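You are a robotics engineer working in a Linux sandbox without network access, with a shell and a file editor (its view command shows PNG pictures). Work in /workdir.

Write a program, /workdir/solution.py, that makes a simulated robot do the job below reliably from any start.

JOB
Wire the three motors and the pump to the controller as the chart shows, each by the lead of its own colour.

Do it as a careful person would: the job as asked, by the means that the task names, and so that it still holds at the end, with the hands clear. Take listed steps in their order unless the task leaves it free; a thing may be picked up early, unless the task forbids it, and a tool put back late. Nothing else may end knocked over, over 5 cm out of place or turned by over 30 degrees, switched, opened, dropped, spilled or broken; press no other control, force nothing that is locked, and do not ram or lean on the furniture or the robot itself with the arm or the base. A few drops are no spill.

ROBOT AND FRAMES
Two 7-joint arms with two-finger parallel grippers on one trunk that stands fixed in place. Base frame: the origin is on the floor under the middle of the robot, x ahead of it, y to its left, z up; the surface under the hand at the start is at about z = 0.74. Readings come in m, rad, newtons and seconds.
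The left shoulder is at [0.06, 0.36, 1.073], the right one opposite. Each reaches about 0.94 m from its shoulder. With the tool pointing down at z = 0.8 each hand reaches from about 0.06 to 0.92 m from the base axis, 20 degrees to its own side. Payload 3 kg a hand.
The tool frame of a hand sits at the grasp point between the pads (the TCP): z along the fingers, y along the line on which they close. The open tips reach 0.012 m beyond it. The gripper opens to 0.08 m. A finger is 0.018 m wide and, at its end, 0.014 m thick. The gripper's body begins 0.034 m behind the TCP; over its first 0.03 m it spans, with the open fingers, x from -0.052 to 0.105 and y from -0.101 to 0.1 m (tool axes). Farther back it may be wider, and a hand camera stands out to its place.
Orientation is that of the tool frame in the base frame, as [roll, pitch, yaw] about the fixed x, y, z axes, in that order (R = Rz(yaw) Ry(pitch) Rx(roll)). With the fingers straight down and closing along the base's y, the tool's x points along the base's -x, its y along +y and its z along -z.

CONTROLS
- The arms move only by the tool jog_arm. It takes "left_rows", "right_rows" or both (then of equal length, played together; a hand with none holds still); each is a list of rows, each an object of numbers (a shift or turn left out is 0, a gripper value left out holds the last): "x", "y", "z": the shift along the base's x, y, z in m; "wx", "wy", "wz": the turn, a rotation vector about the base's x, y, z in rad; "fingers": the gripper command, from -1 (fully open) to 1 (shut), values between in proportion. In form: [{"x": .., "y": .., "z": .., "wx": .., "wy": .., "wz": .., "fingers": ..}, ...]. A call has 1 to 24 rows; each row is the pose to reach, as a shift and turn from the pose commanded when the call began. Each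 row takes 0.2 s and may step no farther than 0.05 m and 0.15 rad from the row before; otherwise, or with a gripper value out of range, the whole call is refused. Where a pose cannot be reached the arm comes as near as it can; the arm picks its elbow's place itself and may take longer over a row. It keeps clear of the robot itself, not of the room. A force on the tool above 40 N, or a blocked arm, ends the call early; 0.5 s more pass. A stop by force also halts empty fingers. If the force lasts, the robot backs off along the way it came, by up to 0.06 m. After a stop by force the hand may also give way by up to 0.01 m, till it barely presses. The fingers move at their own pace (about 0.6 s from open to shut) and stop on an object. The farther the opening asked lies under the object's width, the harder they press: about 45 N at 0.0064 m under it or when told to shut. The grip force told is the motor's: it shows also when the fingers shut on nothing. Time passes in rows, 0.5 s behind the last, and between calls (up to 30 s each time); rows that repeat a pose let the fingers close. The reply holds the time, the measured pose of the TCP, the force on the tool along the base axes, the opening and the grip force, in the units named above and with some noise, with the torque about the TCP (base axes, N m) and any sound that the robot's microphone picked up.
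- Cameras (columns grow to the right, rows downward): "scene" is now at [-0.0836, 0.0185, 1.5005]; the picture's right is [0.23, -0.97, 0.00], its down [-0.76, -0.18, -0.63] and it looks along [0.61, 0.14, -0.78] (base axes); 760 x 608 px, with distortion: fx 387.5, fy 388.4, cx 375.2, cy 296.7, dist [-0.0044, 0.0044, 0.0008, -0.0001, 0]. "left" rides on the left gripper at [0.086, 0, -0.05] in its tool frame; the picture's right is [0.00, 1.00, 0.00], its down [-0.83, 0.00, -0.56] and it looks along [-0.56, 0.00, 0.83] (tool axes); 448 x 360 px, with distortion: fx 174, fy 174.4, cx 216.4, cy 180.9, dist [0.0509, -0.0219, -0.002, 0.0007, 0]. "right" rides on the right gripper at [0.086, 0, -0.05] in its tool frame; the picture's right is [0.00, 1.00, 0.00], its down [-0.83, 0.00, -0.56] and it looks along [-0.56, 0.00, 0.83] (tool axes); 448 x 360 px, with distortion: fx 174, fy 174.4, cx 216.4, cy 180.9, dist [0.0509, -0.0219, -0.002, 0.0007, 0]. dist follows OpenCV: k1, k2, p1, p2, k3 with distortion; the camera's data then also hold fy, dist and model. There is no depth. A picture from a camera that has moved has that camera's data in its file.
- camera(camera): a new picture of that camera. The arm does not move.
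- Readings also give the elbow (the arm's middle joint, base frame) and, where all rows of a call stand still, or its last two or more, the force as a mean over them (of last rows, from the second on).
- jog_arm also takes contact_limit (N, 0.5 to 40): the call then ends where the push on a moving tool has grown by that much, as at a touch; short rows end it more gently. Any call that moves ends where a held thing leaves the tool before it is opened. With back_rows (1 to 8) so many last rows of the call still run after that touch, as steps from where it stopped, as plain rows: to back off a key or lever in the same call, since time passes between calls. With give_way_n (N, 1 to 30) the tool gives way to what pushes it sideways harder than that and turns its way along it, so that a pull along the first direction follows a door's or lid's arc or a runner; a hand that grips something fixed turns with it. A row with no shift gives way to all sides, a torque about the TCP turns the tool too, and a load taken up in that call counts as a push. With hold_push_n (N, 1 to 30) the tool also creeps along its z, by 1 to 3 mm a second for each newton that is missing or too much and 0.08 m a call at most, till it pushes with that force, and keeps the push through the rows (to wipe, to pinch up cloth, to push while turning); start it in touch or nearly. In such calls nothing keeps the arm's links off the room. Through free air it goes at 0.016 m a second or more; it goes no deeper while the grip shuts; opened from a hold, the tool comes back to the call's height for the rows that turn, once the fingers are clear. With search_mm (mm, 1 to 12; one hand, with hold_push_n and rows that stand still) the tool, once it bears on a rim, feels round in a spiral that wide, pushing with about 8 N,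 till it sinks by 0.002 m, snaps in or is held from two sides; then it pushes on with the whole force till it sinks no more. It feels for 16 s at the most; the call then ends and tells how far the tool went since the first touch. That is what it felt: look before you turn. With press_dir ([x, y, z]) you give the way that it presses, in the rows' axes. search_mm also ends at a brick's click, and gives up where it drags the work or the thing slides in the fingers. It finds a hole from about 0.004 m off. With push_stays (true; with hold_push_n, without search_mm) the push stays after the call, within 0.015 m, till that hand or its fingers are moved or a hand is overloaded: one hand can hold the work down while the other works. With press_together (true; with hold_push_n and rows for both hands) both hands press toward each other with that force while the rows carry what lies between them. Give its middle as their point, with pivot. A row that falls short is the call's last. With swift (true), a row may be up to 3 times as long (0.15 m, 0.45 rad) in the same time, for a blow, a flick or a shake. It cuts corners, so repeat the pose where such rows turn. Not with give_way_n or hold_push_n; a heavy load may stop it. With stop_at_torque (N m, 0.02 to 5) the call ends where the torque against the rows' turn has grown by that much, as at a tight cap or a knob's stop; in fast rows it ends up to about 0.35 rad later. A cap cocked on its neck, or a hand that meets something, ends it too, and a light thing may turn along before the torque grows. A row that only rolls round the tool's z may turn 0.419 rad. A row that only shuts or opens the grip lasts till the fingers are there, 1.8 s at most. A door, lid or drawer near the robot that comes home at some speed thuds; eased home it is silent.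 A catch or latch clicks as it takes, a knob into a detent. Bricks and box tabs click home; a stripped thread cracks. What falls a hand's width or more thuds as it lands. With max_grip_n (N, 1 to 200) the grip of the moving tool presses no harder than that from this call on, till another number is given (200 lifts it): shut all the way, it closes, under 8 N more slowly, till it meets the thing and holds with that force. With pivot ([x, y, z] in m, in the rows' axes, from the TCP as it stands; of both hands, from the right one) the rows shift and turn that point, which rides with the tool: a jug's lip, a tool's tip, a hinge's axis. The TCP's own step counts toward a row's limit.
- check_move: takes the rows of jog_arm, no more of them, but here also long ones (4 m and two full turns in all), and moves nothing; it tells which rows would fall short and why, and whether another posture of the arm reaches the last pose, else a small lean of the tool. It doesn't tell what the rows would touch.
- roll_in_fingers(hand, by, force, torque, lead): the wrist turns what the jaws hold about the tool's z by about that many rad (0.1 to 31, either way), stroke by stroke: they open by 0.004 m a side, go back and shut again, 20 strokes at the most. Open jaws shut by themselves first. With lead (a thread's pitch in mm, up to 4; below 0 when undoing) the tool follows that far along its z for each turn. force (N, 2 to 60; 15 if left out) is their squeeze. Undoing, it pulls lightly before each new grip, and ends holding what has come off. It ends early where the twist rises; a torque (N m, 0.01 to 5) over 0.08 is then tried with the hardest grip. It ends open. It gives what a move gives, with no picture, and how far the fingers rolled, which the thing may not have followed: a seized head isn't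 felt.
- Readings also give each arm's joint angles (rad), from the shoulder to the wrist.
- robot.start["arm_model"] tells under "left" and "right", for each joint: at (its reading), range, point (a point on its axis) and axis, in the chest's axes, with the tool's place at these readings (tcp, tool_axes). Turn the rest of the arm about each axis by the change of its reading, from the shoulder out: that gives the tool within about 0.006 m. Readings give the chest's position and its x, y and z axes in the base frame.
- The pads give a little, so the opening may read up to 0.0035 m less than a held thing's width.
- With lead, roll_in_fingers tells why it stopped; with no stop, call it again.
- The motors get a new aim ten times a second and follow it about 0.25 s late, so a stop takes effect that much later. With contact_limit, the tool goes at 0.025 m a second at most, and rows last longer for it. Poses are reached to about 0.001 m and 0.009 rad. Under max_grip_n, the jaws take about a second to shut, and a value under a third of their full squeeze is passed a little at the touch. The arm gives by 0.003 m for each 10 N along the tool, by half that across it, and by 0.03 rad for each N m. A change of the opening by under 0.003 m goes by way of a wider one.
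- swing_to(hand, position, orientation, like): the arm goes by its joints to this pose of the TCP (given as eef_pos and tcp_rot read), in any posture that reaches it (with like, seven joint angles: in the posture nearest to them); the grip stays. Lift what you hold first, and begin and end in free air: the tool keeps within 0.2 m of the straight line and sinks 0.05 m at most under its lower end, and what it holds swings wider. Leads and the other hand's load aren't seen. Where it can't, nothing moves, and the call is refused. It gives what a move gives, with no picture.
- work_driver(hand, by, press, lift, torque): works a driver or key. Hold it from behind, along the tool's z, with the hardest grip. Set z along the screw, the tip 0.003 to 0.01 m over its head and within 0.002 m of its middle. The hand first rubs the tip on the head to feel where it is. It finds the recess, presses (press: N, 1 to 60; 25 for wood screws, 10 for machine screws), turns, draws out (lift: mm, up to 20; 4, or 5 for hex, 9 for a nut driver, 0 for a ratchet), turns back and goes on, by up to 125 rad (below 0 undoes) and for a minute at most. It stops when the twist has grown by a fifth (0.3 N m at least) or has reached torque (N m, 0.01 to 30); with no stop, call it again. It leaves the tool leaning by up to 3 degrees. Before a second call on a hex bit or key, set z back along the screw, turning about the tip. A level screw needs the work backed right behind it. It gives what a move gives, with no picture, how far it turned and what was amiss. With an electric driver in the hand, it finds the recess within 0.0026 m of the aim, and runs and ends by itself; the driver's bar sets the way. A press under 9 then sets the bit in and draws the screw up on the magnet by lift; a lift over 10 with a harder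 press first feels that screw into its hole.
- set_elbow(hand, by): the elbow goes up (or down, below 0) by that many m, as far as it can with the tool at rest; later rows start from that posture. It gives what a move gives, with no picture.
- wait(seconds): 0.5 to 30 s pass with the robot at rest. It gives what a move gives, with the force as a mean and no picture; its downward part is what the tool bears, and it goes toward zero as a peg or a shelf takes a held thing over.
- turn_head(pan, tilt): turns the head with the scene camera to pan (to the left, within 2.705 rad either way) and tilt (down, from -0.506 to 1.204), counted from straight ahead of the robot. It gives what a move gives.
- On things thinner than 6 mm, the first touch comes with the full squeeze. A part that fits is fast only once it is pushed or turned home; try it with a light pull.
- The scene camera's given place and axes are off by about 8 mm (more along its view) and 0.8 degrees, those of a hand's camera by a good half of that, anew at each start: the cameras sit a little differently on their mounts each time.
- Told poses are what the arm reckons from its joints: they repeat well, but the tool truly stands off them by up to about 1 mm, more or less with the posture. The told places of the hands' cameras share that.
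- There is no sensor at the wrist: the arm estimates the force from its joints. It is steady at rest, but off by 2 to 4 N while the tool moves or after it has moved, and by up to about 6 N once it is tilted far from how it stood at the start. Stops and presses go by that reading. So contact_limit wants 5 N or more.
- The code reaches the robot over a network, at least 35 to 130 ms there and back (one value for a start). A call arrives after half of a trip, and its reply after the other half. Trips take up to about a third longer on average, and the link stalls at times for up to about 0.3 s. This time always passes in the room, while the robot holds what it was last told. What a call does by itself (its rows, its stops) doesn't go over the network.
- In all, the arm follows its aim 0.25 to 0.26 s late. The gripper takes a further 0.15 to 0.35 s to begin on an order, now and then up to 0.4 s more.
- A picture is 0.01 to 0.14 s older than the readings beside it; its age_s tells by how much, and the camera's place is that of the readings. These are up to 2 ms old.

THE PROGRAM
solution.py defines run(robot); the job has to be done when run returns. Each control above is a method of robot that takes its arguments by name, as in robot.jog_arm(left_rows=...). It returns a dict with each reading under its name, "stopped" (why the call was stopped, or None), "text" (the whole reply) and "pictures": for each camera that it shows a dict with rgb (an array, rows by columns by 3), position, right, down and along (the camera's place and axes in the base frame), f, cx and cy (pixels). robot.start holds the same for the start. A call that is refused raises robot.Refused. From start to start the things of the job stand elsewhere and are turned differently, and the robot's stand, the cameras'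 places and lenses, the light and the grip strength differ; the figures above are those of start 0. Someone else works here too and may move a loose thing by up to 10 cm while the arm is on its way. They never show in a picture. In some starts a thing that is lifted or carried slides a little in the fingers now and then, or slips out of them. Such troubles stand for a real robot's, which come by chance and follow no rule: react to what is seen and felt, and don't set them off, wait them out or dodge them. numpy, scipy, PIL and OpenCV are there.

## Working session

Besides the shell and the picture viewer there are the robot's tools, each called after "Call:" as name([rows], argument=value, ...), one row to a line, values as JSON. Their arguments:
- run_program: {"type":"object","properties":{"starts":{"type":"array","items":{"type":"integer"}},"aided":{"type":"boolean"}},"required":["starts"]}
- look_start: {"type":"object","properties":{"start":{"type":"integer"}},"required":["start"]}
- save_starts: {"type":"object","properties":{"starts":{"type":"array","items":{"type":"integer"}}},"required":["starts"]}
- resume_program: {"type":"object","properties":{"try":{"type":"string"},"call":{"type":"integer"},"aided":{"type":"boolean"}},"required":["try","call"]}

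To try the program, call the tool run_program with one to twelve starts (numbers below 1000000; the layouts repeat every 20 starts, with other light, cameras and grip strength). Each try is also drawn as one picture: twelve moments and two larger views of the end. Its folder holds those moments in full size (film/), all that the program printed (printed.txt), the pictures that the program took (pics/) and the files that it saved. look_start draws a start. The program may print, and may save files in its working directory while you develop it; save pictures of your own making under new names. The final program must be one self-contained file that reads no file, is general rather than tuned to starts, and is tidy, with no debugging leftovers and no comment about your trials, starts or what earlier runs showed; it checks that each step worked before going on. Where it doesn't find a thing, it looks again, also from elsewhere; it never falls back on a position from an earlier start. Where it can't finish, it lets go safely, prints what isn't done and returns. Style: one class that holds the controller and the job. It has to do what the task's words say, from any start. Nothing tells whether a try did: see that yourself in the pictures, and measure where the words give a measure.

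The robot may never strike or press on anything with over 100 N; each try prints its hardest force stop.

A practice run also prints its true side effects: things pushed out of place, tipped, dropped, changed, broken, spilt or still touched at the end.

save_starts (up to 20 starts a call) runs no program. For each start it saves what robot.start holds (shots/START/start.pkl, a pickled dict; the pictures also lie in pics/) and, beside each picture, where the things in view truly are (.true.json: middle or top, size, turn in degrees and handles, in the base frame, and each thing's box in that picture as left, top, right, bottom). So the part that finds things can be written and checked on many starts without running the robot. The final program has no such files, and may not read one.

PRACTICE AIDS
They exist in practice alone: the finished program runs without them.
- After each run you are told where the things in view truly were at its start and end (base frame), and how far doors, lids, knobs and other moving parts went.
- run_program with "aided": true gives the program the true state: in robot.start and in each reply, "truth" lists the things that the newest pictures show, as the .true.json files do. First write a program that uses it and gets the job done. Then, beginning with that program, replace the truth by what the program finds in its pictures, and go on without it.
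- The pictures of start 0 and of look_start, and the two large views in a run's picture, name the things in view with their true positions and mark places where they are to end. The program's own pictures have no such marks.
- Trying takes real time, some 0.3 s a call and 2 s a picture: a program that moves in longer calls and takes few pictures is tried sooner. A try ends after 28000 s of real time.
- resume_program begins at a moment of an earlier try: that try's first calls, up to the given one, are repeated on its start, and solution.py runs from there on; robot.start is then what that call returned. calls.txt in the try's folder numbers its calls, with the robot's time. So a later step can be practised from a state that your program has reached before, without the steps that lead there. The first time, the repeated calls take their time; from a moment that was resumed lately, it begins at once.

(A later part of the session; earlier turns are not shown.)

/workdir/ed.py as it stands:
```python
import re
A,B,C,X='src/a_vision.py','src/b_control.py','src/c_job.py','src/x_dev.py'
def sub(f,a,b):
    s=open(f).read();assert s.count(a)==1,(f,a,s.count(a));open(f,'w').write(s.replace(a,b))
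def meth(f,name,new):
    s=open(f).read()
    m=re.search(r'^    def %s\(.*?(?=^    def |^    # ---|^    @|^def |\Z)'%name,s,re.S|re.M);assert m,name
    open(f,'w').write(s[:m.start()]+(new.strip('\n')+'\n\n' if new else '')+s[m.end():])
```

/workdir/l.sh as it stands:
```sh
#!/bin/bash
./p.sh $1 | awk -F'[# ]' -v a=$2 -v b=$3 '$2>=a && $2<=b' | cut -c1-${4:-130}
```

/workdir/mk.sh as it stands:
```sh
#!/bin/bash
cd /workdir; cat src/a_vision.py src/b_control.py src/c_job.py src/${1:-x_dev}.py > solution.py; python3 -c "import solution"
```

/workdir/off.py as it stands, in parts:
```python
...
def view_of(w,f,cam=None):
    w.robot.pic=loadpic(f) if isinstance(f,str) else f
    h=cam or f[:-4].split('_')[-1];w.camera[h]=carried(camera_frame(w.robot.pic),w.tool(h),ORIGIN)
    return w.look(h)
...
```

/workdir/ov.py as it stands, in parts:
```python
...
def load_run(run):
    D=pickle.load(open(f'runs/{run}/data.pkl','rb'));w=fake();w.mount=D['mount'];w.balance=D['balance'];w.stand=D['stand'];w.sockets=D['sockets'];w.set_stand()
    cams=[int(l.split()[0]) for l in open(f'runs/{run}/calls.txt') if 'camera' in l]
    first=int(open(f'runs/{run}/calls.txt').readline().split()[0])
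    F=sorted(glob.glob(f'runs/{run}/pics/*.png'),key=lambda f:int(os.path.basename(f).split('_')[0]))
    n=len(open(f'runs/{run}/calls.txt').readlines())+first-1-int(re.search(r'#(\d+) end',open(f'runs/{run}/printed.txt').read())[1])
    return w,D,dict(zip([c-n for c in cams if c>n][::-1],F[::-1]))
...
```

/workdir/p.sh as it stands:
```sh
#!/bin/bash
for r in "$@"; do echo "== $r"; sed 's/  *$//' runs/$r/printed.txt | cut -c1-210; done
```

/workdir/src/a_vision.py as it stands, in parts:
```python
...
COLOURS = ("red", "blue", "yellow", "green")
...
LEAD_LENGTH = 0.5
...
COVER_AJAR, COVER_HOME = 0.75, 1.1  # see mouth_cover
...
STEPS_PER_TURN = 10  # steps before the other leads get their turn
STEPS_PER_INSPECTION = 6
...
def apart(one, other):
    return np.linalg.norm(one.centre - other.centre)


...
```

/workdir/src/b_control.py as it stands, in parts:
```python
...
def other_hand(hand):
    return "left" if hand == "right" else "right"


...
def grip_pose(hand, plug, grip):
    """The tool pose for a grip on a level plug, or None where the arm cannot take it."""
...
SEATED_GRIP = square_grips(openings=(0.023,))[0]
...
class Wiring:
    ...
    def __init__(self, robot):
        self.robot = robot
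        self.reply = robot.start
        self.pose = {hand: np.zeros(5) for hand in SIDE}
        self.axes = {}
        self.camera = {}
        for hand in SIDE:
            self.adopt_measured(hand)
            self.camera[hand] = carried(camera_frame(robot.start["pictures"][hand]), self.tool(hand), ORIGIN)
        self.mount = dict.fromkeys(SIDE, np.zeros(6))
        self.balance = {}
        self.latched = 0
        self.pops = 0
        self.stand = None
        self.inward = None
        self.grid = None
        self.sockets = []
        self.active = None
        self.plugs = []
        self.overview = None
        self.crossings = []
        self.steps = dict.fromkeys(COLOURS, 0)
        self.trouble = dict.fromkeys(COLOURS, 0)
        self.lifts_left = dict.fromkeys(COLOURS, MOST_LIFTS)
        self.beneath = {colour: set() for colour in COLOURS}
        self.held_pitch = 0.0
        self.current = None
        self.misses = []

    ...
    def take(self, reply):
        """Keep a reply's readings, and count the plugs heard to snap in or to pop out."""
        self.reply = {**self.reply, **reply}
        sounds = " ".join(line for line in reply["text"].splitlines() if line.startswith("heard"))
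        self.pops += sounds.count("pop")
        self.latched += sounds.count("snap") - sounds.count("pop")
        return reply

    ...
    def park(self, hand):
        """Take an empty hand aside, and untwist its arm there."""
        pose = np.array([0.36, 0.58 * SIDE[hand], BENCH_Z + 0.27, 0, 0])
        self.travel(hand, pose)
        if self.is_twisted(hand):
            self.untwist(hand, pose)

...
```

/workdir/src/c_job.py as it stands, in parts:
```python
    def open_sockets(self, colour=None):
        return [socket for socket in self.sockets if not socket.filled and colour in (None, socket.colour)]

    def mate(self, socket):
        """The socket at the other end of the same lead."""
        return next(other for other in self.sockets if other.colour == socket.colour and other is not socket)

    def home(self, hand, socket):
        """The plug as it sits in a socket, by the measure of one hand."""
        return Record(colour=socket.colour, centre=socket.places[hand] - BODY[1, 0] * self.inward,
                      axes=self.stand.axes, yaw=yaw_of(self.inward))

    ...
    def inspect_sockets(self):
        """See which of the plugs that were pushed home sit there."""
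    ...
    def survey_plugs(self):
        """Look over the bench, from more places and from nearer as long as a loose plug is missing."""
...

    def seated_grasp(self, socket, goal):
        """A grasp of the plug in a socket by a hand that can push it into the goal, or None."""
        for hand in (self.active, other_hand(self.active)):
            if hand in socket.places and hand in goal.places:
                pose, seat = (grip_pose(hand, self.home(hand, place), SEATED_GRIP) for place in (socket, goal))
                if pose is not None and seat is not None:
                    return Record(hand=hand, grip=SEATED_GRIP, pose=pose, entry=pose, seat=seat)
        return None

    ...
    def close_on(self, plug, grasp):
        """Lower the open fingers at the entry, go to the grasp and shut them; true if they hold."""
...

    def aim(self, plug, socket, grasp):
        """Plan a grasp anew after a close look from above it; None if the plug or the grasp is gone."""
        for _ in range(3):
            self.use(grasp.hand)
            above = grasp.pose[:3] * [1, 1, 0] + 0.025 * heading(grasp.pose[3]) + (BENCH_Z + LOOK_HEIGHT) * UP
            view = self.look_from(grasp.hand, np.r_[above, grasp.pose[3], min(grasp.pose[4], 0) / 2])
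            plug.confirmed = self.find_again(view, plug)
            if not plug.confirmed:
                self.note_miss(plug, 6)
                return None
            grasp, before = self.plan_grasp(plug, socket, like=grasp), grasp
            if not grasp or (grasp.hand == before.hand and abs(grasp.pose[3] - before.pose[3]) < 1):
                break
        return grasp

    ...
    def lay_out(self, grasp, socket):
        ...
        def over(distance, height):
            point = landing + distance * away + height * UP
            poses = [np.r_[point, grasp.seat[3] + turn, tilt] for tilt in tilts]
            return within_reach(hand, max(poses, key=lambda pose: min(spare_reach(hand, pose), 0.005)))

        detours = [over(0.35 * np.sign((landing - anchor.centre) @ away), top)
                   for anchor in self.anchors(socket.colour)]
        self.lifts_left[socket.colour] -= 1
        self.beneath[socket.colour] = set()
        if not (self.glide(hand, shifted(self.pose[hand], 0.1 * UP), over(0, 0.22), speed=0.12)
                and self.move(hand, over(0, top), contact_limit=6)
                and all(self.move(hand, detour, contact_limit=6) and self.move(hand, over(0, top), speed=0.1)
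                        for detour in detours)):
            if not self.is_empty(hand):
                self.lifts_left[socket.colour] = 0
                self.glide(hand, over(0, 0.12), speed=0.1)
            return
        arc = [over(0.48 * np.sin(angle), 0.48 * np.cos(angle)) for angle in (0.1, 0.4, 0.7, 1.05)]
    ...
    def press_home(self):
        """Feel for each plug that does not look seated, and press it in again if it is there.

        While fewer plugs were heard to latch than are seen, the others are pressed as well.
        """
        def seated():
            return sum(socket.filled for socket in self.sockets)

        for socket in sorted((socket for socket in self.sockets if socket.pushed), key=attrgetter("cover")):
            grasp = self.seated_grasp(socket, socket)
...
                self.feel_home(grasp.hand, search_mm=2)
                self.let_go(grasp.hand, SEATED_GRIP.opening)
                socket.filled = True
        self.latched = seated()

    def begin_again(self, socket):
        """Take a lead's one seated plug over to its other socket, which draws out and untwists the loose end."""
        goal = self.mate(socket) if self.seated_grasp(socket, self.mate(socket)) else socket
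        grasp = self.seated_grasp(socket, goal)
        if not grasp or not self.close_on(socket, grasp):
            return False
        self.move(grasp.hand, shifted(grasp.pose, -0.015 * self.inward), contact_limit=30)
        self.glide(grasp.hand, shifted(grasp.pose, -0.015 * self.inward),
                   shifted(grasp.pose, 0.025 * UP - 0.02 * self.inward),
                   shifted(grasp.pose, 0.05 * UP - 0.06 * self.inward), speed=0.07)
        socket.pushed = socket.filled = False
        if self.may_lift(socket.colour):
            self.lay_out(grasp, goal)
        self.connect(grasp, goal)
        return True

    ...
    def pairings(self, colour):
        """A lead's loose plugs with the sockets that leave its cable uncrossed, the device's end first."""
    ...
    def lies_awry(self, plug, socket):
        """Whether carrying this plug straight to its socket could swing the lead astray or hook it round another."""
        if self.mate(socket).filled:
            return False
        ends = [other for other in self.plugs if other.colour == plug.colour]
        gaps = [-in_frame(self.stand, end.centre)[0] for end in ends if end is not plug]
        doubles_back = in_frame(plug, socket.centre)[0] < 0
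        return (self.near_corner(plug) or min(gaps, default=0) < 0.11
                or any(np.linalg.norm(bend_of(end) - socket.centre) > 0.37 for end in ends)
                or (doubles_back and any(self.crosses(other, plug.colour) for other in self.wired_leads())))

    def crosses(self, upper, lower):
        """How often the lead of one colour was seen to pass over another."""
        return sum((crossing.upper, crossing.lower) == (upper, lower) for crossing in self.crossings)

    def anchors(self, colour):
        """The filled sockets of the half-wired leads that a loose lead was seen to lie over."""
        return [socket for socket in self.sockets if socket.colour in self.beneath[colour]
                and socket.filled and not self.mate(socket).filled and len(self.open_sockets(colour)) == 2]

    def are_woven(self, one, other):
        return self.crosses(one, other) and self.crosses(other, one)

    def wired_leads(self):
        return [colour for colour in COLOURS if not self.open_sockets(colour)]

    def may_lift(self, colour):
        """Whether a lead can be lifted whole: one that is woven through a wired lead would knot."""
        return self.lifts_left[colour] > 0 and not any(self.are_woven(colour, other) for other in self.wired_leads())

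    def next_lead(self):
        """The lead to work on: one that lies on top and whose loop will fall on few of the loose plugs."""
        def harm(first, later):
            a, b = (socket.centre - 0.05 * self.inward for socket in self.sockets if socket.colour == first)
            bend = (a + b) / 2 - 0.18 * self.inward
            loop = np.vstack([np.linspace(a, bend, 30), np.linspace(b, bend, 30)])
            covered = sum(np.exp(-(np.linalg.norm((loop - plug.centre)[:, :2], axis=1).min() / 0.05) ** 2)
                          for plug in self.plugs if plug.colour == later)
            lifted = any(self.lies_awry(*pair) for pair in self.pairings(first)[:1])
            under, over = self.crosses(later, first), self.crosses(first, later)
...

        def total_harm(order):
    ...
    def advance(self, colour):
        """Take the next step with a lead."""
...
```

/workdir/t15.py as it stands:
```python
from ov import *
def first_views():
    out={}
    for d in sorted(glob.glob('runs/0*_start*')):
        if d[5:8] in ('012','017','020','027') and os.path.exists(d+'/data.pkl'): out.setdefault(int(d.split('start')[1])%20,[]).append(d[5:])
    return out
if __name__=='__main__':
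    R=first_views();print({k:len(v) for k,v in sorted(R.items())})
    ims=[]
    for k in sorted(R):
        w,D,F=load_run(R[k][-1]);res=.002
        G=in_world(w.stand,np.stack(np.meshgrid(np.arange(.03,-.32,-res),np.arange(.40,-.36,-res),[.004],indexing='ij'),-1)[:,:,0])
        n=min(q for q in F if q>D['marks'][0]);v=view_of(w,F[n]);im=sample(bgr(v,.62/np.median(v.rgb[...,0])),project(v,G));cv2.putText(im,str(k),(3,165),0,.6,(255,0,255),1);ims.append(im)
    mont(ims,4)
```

View /workdir/v/z.png

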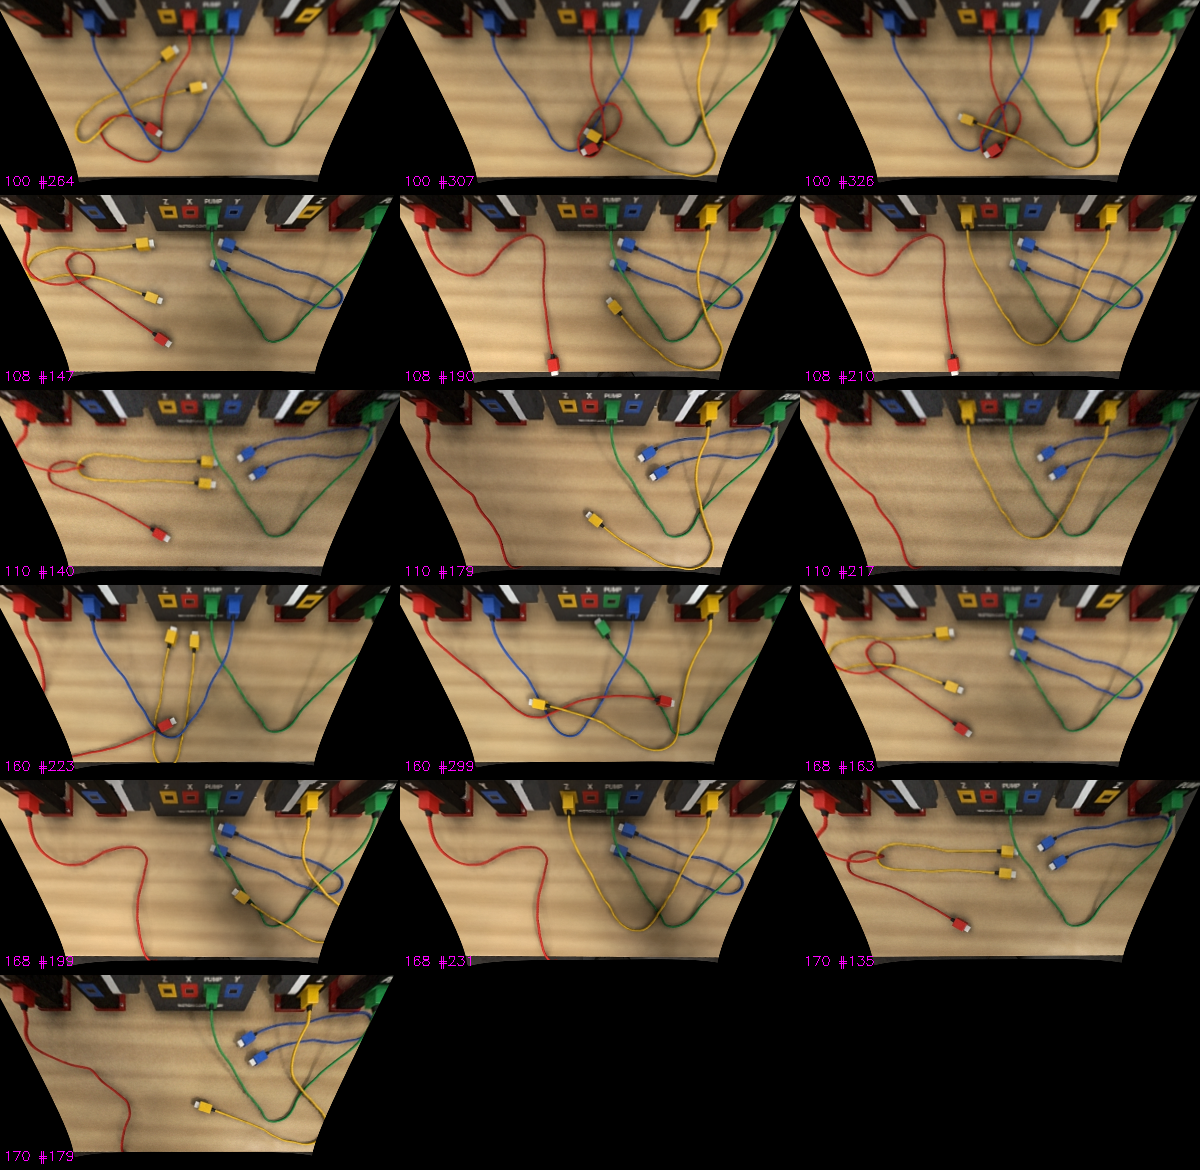

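```bash
cd /workdir && cat > e.py <<'E'
from ed import *
meth(C,'are_woven','''
    def are_woven(self, one, other):
        return self.crosses(one, other) > 0 and self.crosses(other, one) > 0

    def lies_under(self, colour, other):
        """Whether a lead passes under another, and at least as often as over it."""
        return self.crosses(other, colour) >= max(self.crosses(colour, other), 1)
''')
meth(C,'wired_leads','''
    def leads_with(self, loose_plugs):
        return [colour for colour in COLOURS if len(self.open_sockets(colour)) == loose_plugs]
''')
meth(C,'may_lift','''
    def may_lift(self, colour):
        """Whether a lead can be lifted whole without knotting round a wired lead or carrying off a loose one."""
        risky = self.leads_with(0) + [other for other in self.leads_with(2) if self.lies_under(colour, other)]
        return self.lifts_left[colour] > 0 and not any(self.are_woven(colour, other) for other in risky)
''')
sub(C,"for other in self.wired_leads())))","for other in self.leads_with(0))))")
sub(C,'''            under, over = self.crosses(later, first), self.crosses(first, later)
            return covered + (2.0 if over else 0.4) * under + lifted * (2.8 if under >= max(over, 1) else 0.3)
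''','''            return (covered * (5 if any(self.are_woven(later, other) for other in COLOURS if other != first) else 1)
                    + self.crosses(later, first) * (2.0 if self.are_woven(first, later) else 0.4)
                    + lifted * (2.8 if self.lies_under(first, later) else 0.3))
''')
E
python3 e.py; sed -i "s/('012','017','020','027')/('017','020','027','032','036')/" t15.py; cat > t22.py <<'E'
from t15 import *
import multiprocessing as mp
R=first_views()
def f(a):
    k,run=a
    w,D,F=load_run(run);n=min(q for q in F if q>D['marks'][0]);V=iter([view_of(w,F[n])]*9)
    for s in w.sockets: s.filled=s.pushed=False
    w.look_from=lambda *a:next(V);w.survey_plugs();out={}
    def tr(fr,ev,arg):
        if fr.f_code.co_name=='next_lead':
            if ev=='return': L=fr.f_locals;out['o']=sorted((round(float(L['total_harm'](o)),2),''.join(c[0] for c in o)) for o in itertools.permutations(COLOURS))[:4]
            return tr
    sys.settrace(tr);w.next_lead();sys.settrace(None)
    return '%d %s %d %s'%(k,run,len(w.plugs),' '.join('%s %.2f'%o[::-1] for o in out['o']))
with mp.Pool(4) as p: print('\n'.join(p.map(f,[(k,r) for k in sorted(R) for r in R[k][-(3 if k in (0,8,10,15,7) else 1):]])))
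E
python3 t22.py
```

```text
0 032_start160 8 rygb 9.72 gryb 10.53 rybg 10.83 yrgb 11.01
0 036_start100 8 rygb 9.71 gryb 10.58 rybg 10.88 yrgb 11.00
0 036_start160 8 rygb 9.70 gryb 10.48 rybg 10.80 yrgb 11.00
1 032_start161 8 gyrb 3.92 grby 3.93 rgby 3.99 ygrb 4.08
2 032_start162 8 gyrb 2.83 gybr 3.09 gryb 3.35 gbyr 4.24
3 032_start163 8 rbgy 3.02 gryb 3.68 rgyb 3.69 grby 3.75
4 032_start164 8 rbgy 3.57 brgy 4.32 bgry 4.33 rgyb 4.47
5 032_start165 8 gbyr 1.68 bgyr 1.78 grby 2.31 rgby 2.31
6 032_start166 8 gryb 2.04 rgyb 2.04 gyrb 2.75 rbgy 3.09
7 020_start67 8 gryb 4.11 rgyb 4.11 grby 4.59 rgby 4.59
7 027_start107 8 rbgy 3.31 rybg 3.68 bgry 3.96 brgy 3.96
7 032_start167 8 rgyb 4.74 gryb 5.04 rgby 5.19 rygb 5.33
8 032_start168 8 gryb 6.57 rybg 7.18 rygb 8.37 rgyb 8.56
8 036_start108 8 gryb 6.62 rybg 7.20 rygb 8.41 rgyb 8.62
8 036_start168 8 gryb 6.59 rybg 7.21 rygb 8.42 rgyb 8.58
9 032_start169 8 gyrb 1.81 gryb 2.27 grby 2.64 rgyb 2.78
10 032_start170 8 rybg 8.30 rygb 8.57 yrbg 10.54 yrgb 10.82
10 036_start110 8 rybg 8.32 rygb 8.59 yrbg 10.54 yrgb 10.81
10 036_start170 8 rybg 8.32 rygb 8.57 yrbg 10.55 yrgb 10.80
11 032_start171 8 grby 3.09 rgby 3.23 gryb 3.53 rgyb 3.68
12 027_start112 8 gyrb 3.15 gbyr 3.66 gybr 3.68 bgyr 4.20
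13 017_start33 8 rbgy 3.23 rybg 3.91 yrbg 3.91 rgyb 4.18
14 017_start34 8 gyrb 2.00 gryb 2.79 rgyb 2.79 ygrb 2.90
15 027_start115 8 gyrb 7.66 yrbg 8.29 yrgb 9.44 ygrb 11.67
15 027_start135 8 gyrb 7.63 yrgb 9.35 yrbg 11.53 ygrb 11.59
15 027_start155 8 gyrb 7.63 yrbg 8.30 yrgb 9.45 ygrb 11.67
16 017_start36 8 rbgy 3.03 gyrb 3.32 yrbg 3.40 gryb 3.52
17 017_start37 8 gyrb 3.82 ygrb 4.27 yrgb 4.82 gybr 4.83
18 017_start38 8 rbgy 3.52 gyrb 3.80 bgyr 4.03 yrbg 4.08
19 027_start119 8 yrbg 3.43 gyrb 3.71 ygrb 4.16 yrgb 4.17
```

```bash
cd /workdir && for w in 1.5 2 3; do sed -i -E "s/covered \* \([0-9.]+ if/covered * ($w if/" src/c_job.py; echo w $w; python3 t22.py | grep -E "^(0|8|10|15) " | awk 'NR%3==1'; done
```

```text
w 1.5
0 032_start160 8 gbry 8.54 gryb 9.06 bgry 9.65 grby 9.67
8 032_start168 8 gryb 6.56 rybg 7.18 rygb 8.37 rgyb 8.56
10 032_start170 8 rybg 8.30 gryb 8.46 rygb 8.57 rgyb 10.46
15 027_start115 8 gyrb 7.49 yrbg 8.29 yrgb 9.44 bgyr 11.48
w 2
0 032_start160 8 gbry 9.07 gryb 9.27 rygb 9.72 grby 10.00
8 032_start168 8 gryb 6.56 rybg 7.18 rygb 8.37 rgyb 8.56
10 032_start170 8 rybg 8.30 rygb 8.57 gryb 9.11 yrbg 10.54
15 027_start115 8 gyrb 7.52 yrbg 8.29 yrgb 9.44 ygrb 11.53
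w 3
0 032_start160 8 gryb 9.69 rygb 9.72 gbry 10.12 grby 10.67
8 032_start168 8 gryb 6.56 rybg 7.18 rygb 8.37 rgyb 8.56
10 032_start170 8 rybg 8.30 rygb 8.57 gryb 10.41 yrbg 10.54
15 027_start115 8 gyrb 7.57 yrbg 8.29 yrgb 9.44 ygrb 11.58
```

```bash
cd /workdir && cat > e.py <<'E'
from ed import *
meth(C,'next_lead','''
    def harm(self, first, later):
        """The trouble to be expected from wiring one lead before another.

        Its loop may fall on the other's plugs or where that is woven with a third lead, and
        it may have to be drawn out from under the other.
        """
        a, b = (socket.centre - 0.05 * self.inward for socket in self.sockets if socket.colour == first)
        bend = Record(centre=(a + b) / 2 - 0.18 * self.inward)
        loop = np.vstack([np.linspace(a, bend.centre, 30), np.linspace(b, bend.centre, 30)])
        covered = sum(np.exp(-(np.linalg.norm((loop - plug.centre)[:, :2], axis=1).min() / 0.05) ** 2)
                      for plug in self.plugs if plug.colour == later)
        covered += sum(2 * (apart(crossing, bend) < LEAD_LENGTH / 2) for crossing in self.crossings
                       if crossing.lower == later and crossing.upper != first and self.are_woven(later, crossing.upper))
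        lifted = any(self.lies_awry(*pair) for pair in self.pairings(first)[:1])
        return (covered + self.crosses(later, first) * (2.0 if self.are_woven(first, later) else 0.4)
                + lifted * (2.8 if self.lies_under(first, later) else 0.3))

    def next_lead(self):
        """The lead to work on: one that is begun, or else the first in the order that does the least harm."""
        def total_harm(order):
            return sum(harms[first, later] + 2 * (j - i) * self.are_woven(first, later)
                       for (i, first), (j, later) in itertools.combinations(enumerate(order), 2))

        colours = [colour for colour in COLOURS if self.open_sockets(colour)]
        harms = {pair: self.harm(*pair) for pair in itertools.permutations(colours, 2)}
        order = min(itertools.permutations(colours), key=total_harm)
        return min(order, key=lambda colour: (self.steps[colour] // STEPS_PER_TURN,
                                              not (self.anchors(colour) and self.may_lift(colour)),
                                              len(self.open_sockets(colour)), colour != self.current))
''')
E
python3 e.py; python3 t22.py | grep -E "^(0|8|10|15) "; ./l.sh 032_start167 50 400 120 | grep -v push; python3 ov.py 032_start167 032_start163:230:330
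```

```text
0 032_start160 8 gryb 8.85 rygb 9.72 gyrb 10.14 rybg 10.83
0 036_start100 8 gryb 8.81 rygb 9.71 gyrb 10.10 rybg 10.88
0 036_start160 8 gryb 8.83 rygb 9.70 gyrb 10.13 rybg 10.80
8 032_start168 8 gryb 6.56 rybg 7.18 rygb 8.37 rgyb 8.55
8 036_start108 8 gryb 6.61 rybg 7.20 rygb 8.41 rgyb 8.61
8 036_start168 8 gryb 6.57 rybg 7.21 rygb 8.42 rgyb 8.57
10 032_start170 8 gryb 7.80 rybg 8.30 rygb 8.57 rgyb 9.80
10 036_start110 8 gryb 7.82 rybg 8.32 rygb 8.59 rgyb 9.82
10 036_start170 8 gryb 7.82 rybg 8.32 rygb 8.57 rgyb 9.82
15 027_start115 8 gyrb 7.47 yrbg 8.29 yrgb 9.44 ygrb 11.49
15 027_start135 8 gyrb 7.44 yrgb 9.35 ygrb 11.40 gryb 11.53
15 027_start155 8 gyrb 7.45 yrbg 8.30 yrgb 9.45 ygrb 11.49
#62 stand [0.68 0.06 0.74] 0.08 L-R [-0.6  0.  -0.6]
#67 S b(79,-78)54 b(115,-54)54 g(212,-142)72 g(170,-156)72 r(198,191)-116 r(158,176)-118 y(133,35)-74 y(91,47)-72
#75  grasp r L t0 ti0.05 fl5 c2.3 (156,179) 17.3
#93 S b(79,-78)56 b(115,-54)54 g(170,-156)72 g(212,-142)72 r(197,193)-112 y(133,35)-74 y(90,47)-76
#101  grasp r L t0 ti0.05 fl5 c2.1 (195,197) 17.3
#122 S b(115,-53)54 b(80,-78)52 g(212,-142)72 g(170,-156)72 y(133,35)-74 y(90,48)-72
#129  grasp b L t0 ti0.18 op28 c0.7 (118,-58) 17.3
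#131  layout (190,-54)
#157 S b(173,-45)-68 g(212,-143)76 g(171,-157)72 y(133,35)-74 y(90,48)-68/1.12
#164  grasp g R t0 ti0.18 c0.0 (172,-161) 17.3
#166  layout (190,22) UNHOOK
#190 S b(172,-45)-72 g(220,7)70 y(132,36)-76 y(90,48)-74
#198  grasp g R t0 s-0.17 ti0.18 c1.3 (221,3) 17.3
#223 S b(171,-45)-76 y(132,35)-74 y(91,48)-72/1.09
#232  grasp b R t0 ti0.18 c0.0 (174,-41) 17.5
#253 S y(132,35)-74 y(91,47)-74/1.14
#258    ~ touch  (132,39,26)
#260  grasp y R t0 ti0.05 fl5 c1.7 (133,39) FAILED -1.0
#266 S y(132,35)-74 y(76,52)-64
#274  grasp y R t0 ti0.05 fl5 c4.6 (134,39) 17.3
#277  layout (190,-26)
#299 S y(198,2)60
#302    ~ SWING [ 1.8  0.6 -2.5  2.7  0.4  1.  -1. ] [ 0.1 -0.6 -0.7  2.7 -0.5  1.  -0.3]
#310  grasp y L t0 ti0.05 fl5 c2.5 (199,-0) 17.5
#314   UNSOUND f0.83[-2.3 -0.1 2.9 -3] (199,-0,72)
#314  lay (151,5)
#323 S y(151,6)56
#330  grasp y L t0 ti0.18 c0.0 (154,3) 17.3
#357 I g1.27 y1.13 b1.59 g1.51 r1.26 y1.21 b1.42 r1.14 latched 8
#358 end
14
```

View /workdir/v/z.png

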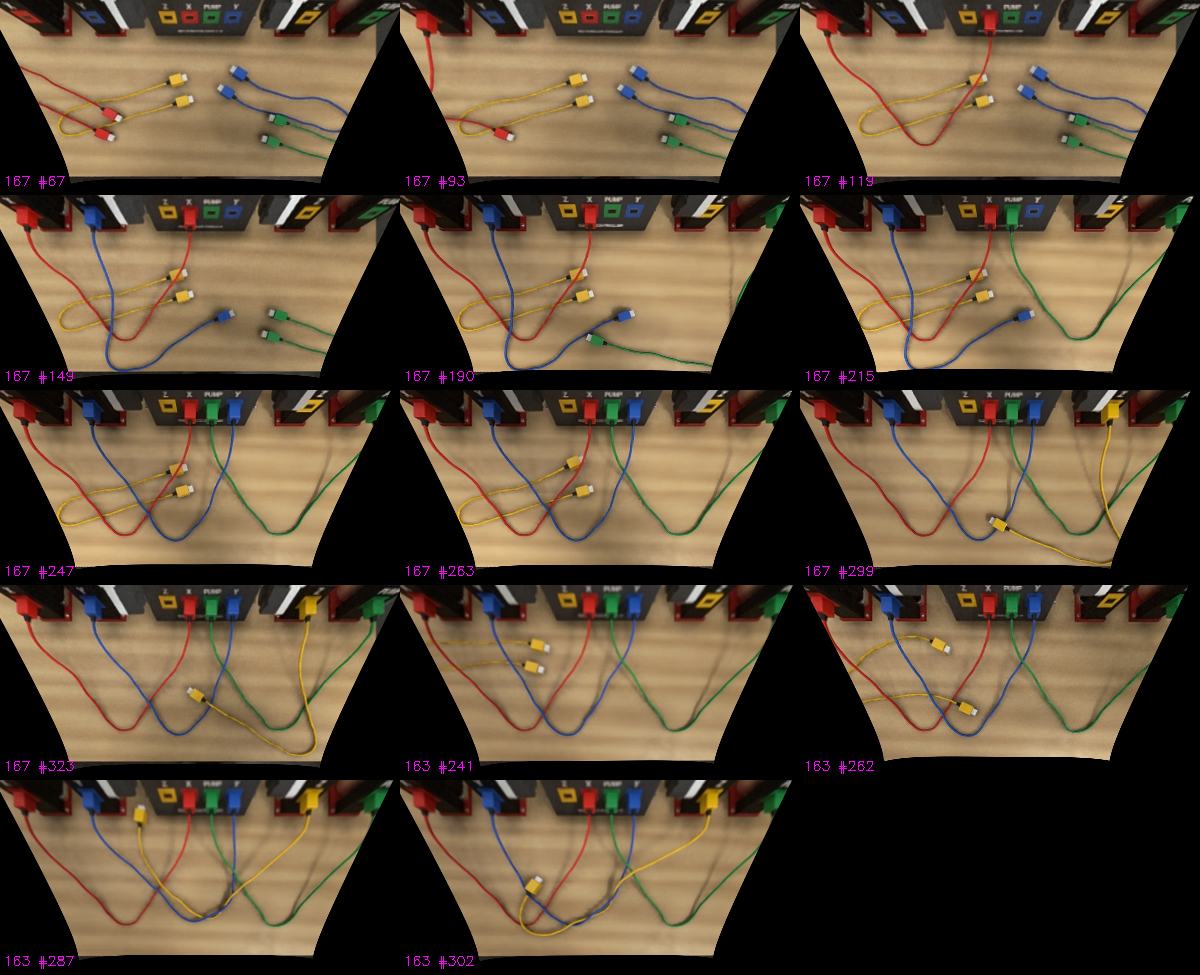

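```bash
cd /workdir && cat > e.py <<'E'
from ed import *
sub(B,"        self.beneath = {colour: set() for colour in COLOURS}\n","        self.overlaps = set()\n")
sub(C,"        self.beneath[socket.colour] = set()\n","        self.overlaps = {pair for pair in self.overlaps if socket.colour not in pair}\n")
sub(C,"if socket.colour in self.beneath[colour]","if (colour, socket.colour) in self.overlaps")
sub(B,"        self.pops = 0\n","        self.popped = False\n")
sub(B,'self.pops += sounds.count("pop")','self.popped |= "pop" in sounds')
meth(C,'work','''
    def check_sockets(self):
        for _ in range(2):
            self.popped = False
            self.inspect_sockets()
            self.press_home()
            if not self.popped:
                break

    def work(self):
        """Take a step with the lead whose turn it is, and check the sockets if there is reason to."""
        self.survey_plugs()
        self.overlaps |= {(crossing.upper, crossing.lower) for crossing in self.crossings}
        self.advance(self.next_lead())
        if self.popped or self.steps[self.current] % STEPS_PER_INSPECTION == 0 or not self.open_sockets():
            self.check_sockets()
''')
E
python3 e.py; python3 res.py 032_start170 11111111 right <<'E'
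w.current='red';w.check_sockets();w.inspect_sockets();w.latched=0;w.press_home();w.inspect_sockets();w.park(w.active)
E
```

```text
(no output)
```

Call:
resume_program(try="032_start170", call=538)

```text
start 170: the program ran to its end; ended at 1243 s after 132 calls; force stops 0; side effects: none; picture: runs/037_start170/film.png
truly, at the start (base frame, m): red lead middle [0.64, 0.197, 0.743]; red plug middle [0.555, 0.077, 0.747], turned 151.0 degrees; red plug middle [0.597, 0.065, 0.747], turned 155.0 degrees; blue lead middle [0.741, -0.228, 0.742]; blue plug middle [0.684, -0.107, 0.747], turned 32.0 degrees; blue plug middle [0.721, -0.083, 0.747], turned 32.0 degrees; yellow lead middle [0.698, 0.137, 0.743]; yellow plug middle [0.662, 0.0, 0.747], turned 173.0 degrees; yellow plug middle [0.705, -0.007, 0.747], turned 173.0 degrees; green lead middle [0.601, -0.214, 0.742]; green plug middle [0.581, -0.073, 0.747], turned -1.0 degrees; green plug middle [0.625, -0.073, 0.747], turned -1.0 degrees
truly, at the end (base frame, m): red lead middle [0.677, 0.112, 0.762]; red plug middle [0.768, 0.3, 0.785], turned 91.0 degrees; red plug middle [0.768, 0.028, 0.784], turned -90.0 degrees; blue lead middle [0.641, 0.085, 0.759]; blue plug middle [0.768, 0.19, 0.785], turned -90.0 degrees; blue plug middle [0.768, -0.045, 0.785], turned -89.0 degrees; yellow lead middle [0.643, -0.056, 0.754]; yellow plug middle [0.768, -0.17, 0.785], turned -90.0 degrees; yellow plug middle [0.767, 0.065, 0.785], turned -92.0 degrees; green lead middle [0.685, -0.093, 0.763]; green plug middle [0.768, -0.008, 0.784], turned 90.0 degrees; green plug middle [0.768, -0.28, 0.785], turned -90.0 degrees
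#17 I g1.53 y1.11 b1.37 g1.47 r0.81 y1.11 b1.44 r1.14 latched 8
#21  grasp r L t0 ti0.18 op23 c0.0 (17,18) 17.4
#41 I g1.50 y1.10 b1.43 g1.48 r1.15 y1.10 b1.43 r1.13 latched 8
#47  grasp r R t0 ti0.18 op23 c0.0 (18,-181) 17.4
#60  grasp r L t0 ti0.18 op23 c0.0 (17,54) 17.2
#68  grasp r L t0 ti0.18 op23 c0.0 (18,290) 17.4
#77    ~ touch  (16,18,63)
#79  grasp r L t0 ti0.18 op23 c0.0 (17,18) FAILED -1.0
#83  grasp r L t0 ti0.18 op23 c0.0 (17,180) 17.4
#95  grasp r R t0 ti0.18 op23 c0.0 (17,-54) 17.4
#96    ~ it sank and bears again, or is held from two sides; the comm  (17,-52,54)
#103  grasp r R t0 ti0.18 op23 c0.0 (17,-18) 17.2
#111  grasp r R t0 ti0.18 op23 c0.0 (17,-291) 17.4
#131 I g1.42 y1.10 b1.49 g1.47 r1.16 y1.18 b1.38 r1.17 latched 8
#132 end
```

```bash
cd /workdir && cat > e.py <<'E'
from ed import *
meth(C,'seated_grasp','')
sub(C,'''    def aim(self, plug''','''    def close_on_seated(self, socket, goal):
        """Grasp the plug in a socket with a hand that can push it into the goal; the grasp, or None."""
        for hand in (self.active, other_hand(self.active)):
            if hand in socket.places and hand in goal.places:
                pose, seat = (grip_pose(hand, self.home(hand, place), SEATED_GRIP) for place in (socket, goal))
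                grasp = Record(hand=hand, grip=SEATED_GRIP, pose=pose, entry=pose, seat=seat)
                if pose is not None and seat is not None and self.close_on(socket, grasp):
                    return grasp
        return None

    def aim(self, plug''')
sub(C,'''            grasp = self.seated_grasp(socket, socket)
            if (socket.cover < COVER_HOME or self.latched < seated()) and grasp and self.close_on(socket, grasp):
''','''            doubtful = socket.cover < COVER_HOME or self.latched < seated()
            grasp = doubtful and self.close_on_seated(socket, socket)
            if grasp:
''')
sub(C,'''        goal = self.mate(socket) if self.seated_grasp(socket, self.mate(socket)) else socket
        grasp = self.seated_grasp(socket, goal)
        if not grasp or not self.close_on(socket, grasp):
            return False
''','''        for goal in (self.mate(socket), socket):
            grasp = self.close_on_seated(socket, goal)
            if grasp:
                break
        else:
            return False
''')
E
python3 e.py; ./mk.sh x_dev
```

```text
(no output)
```

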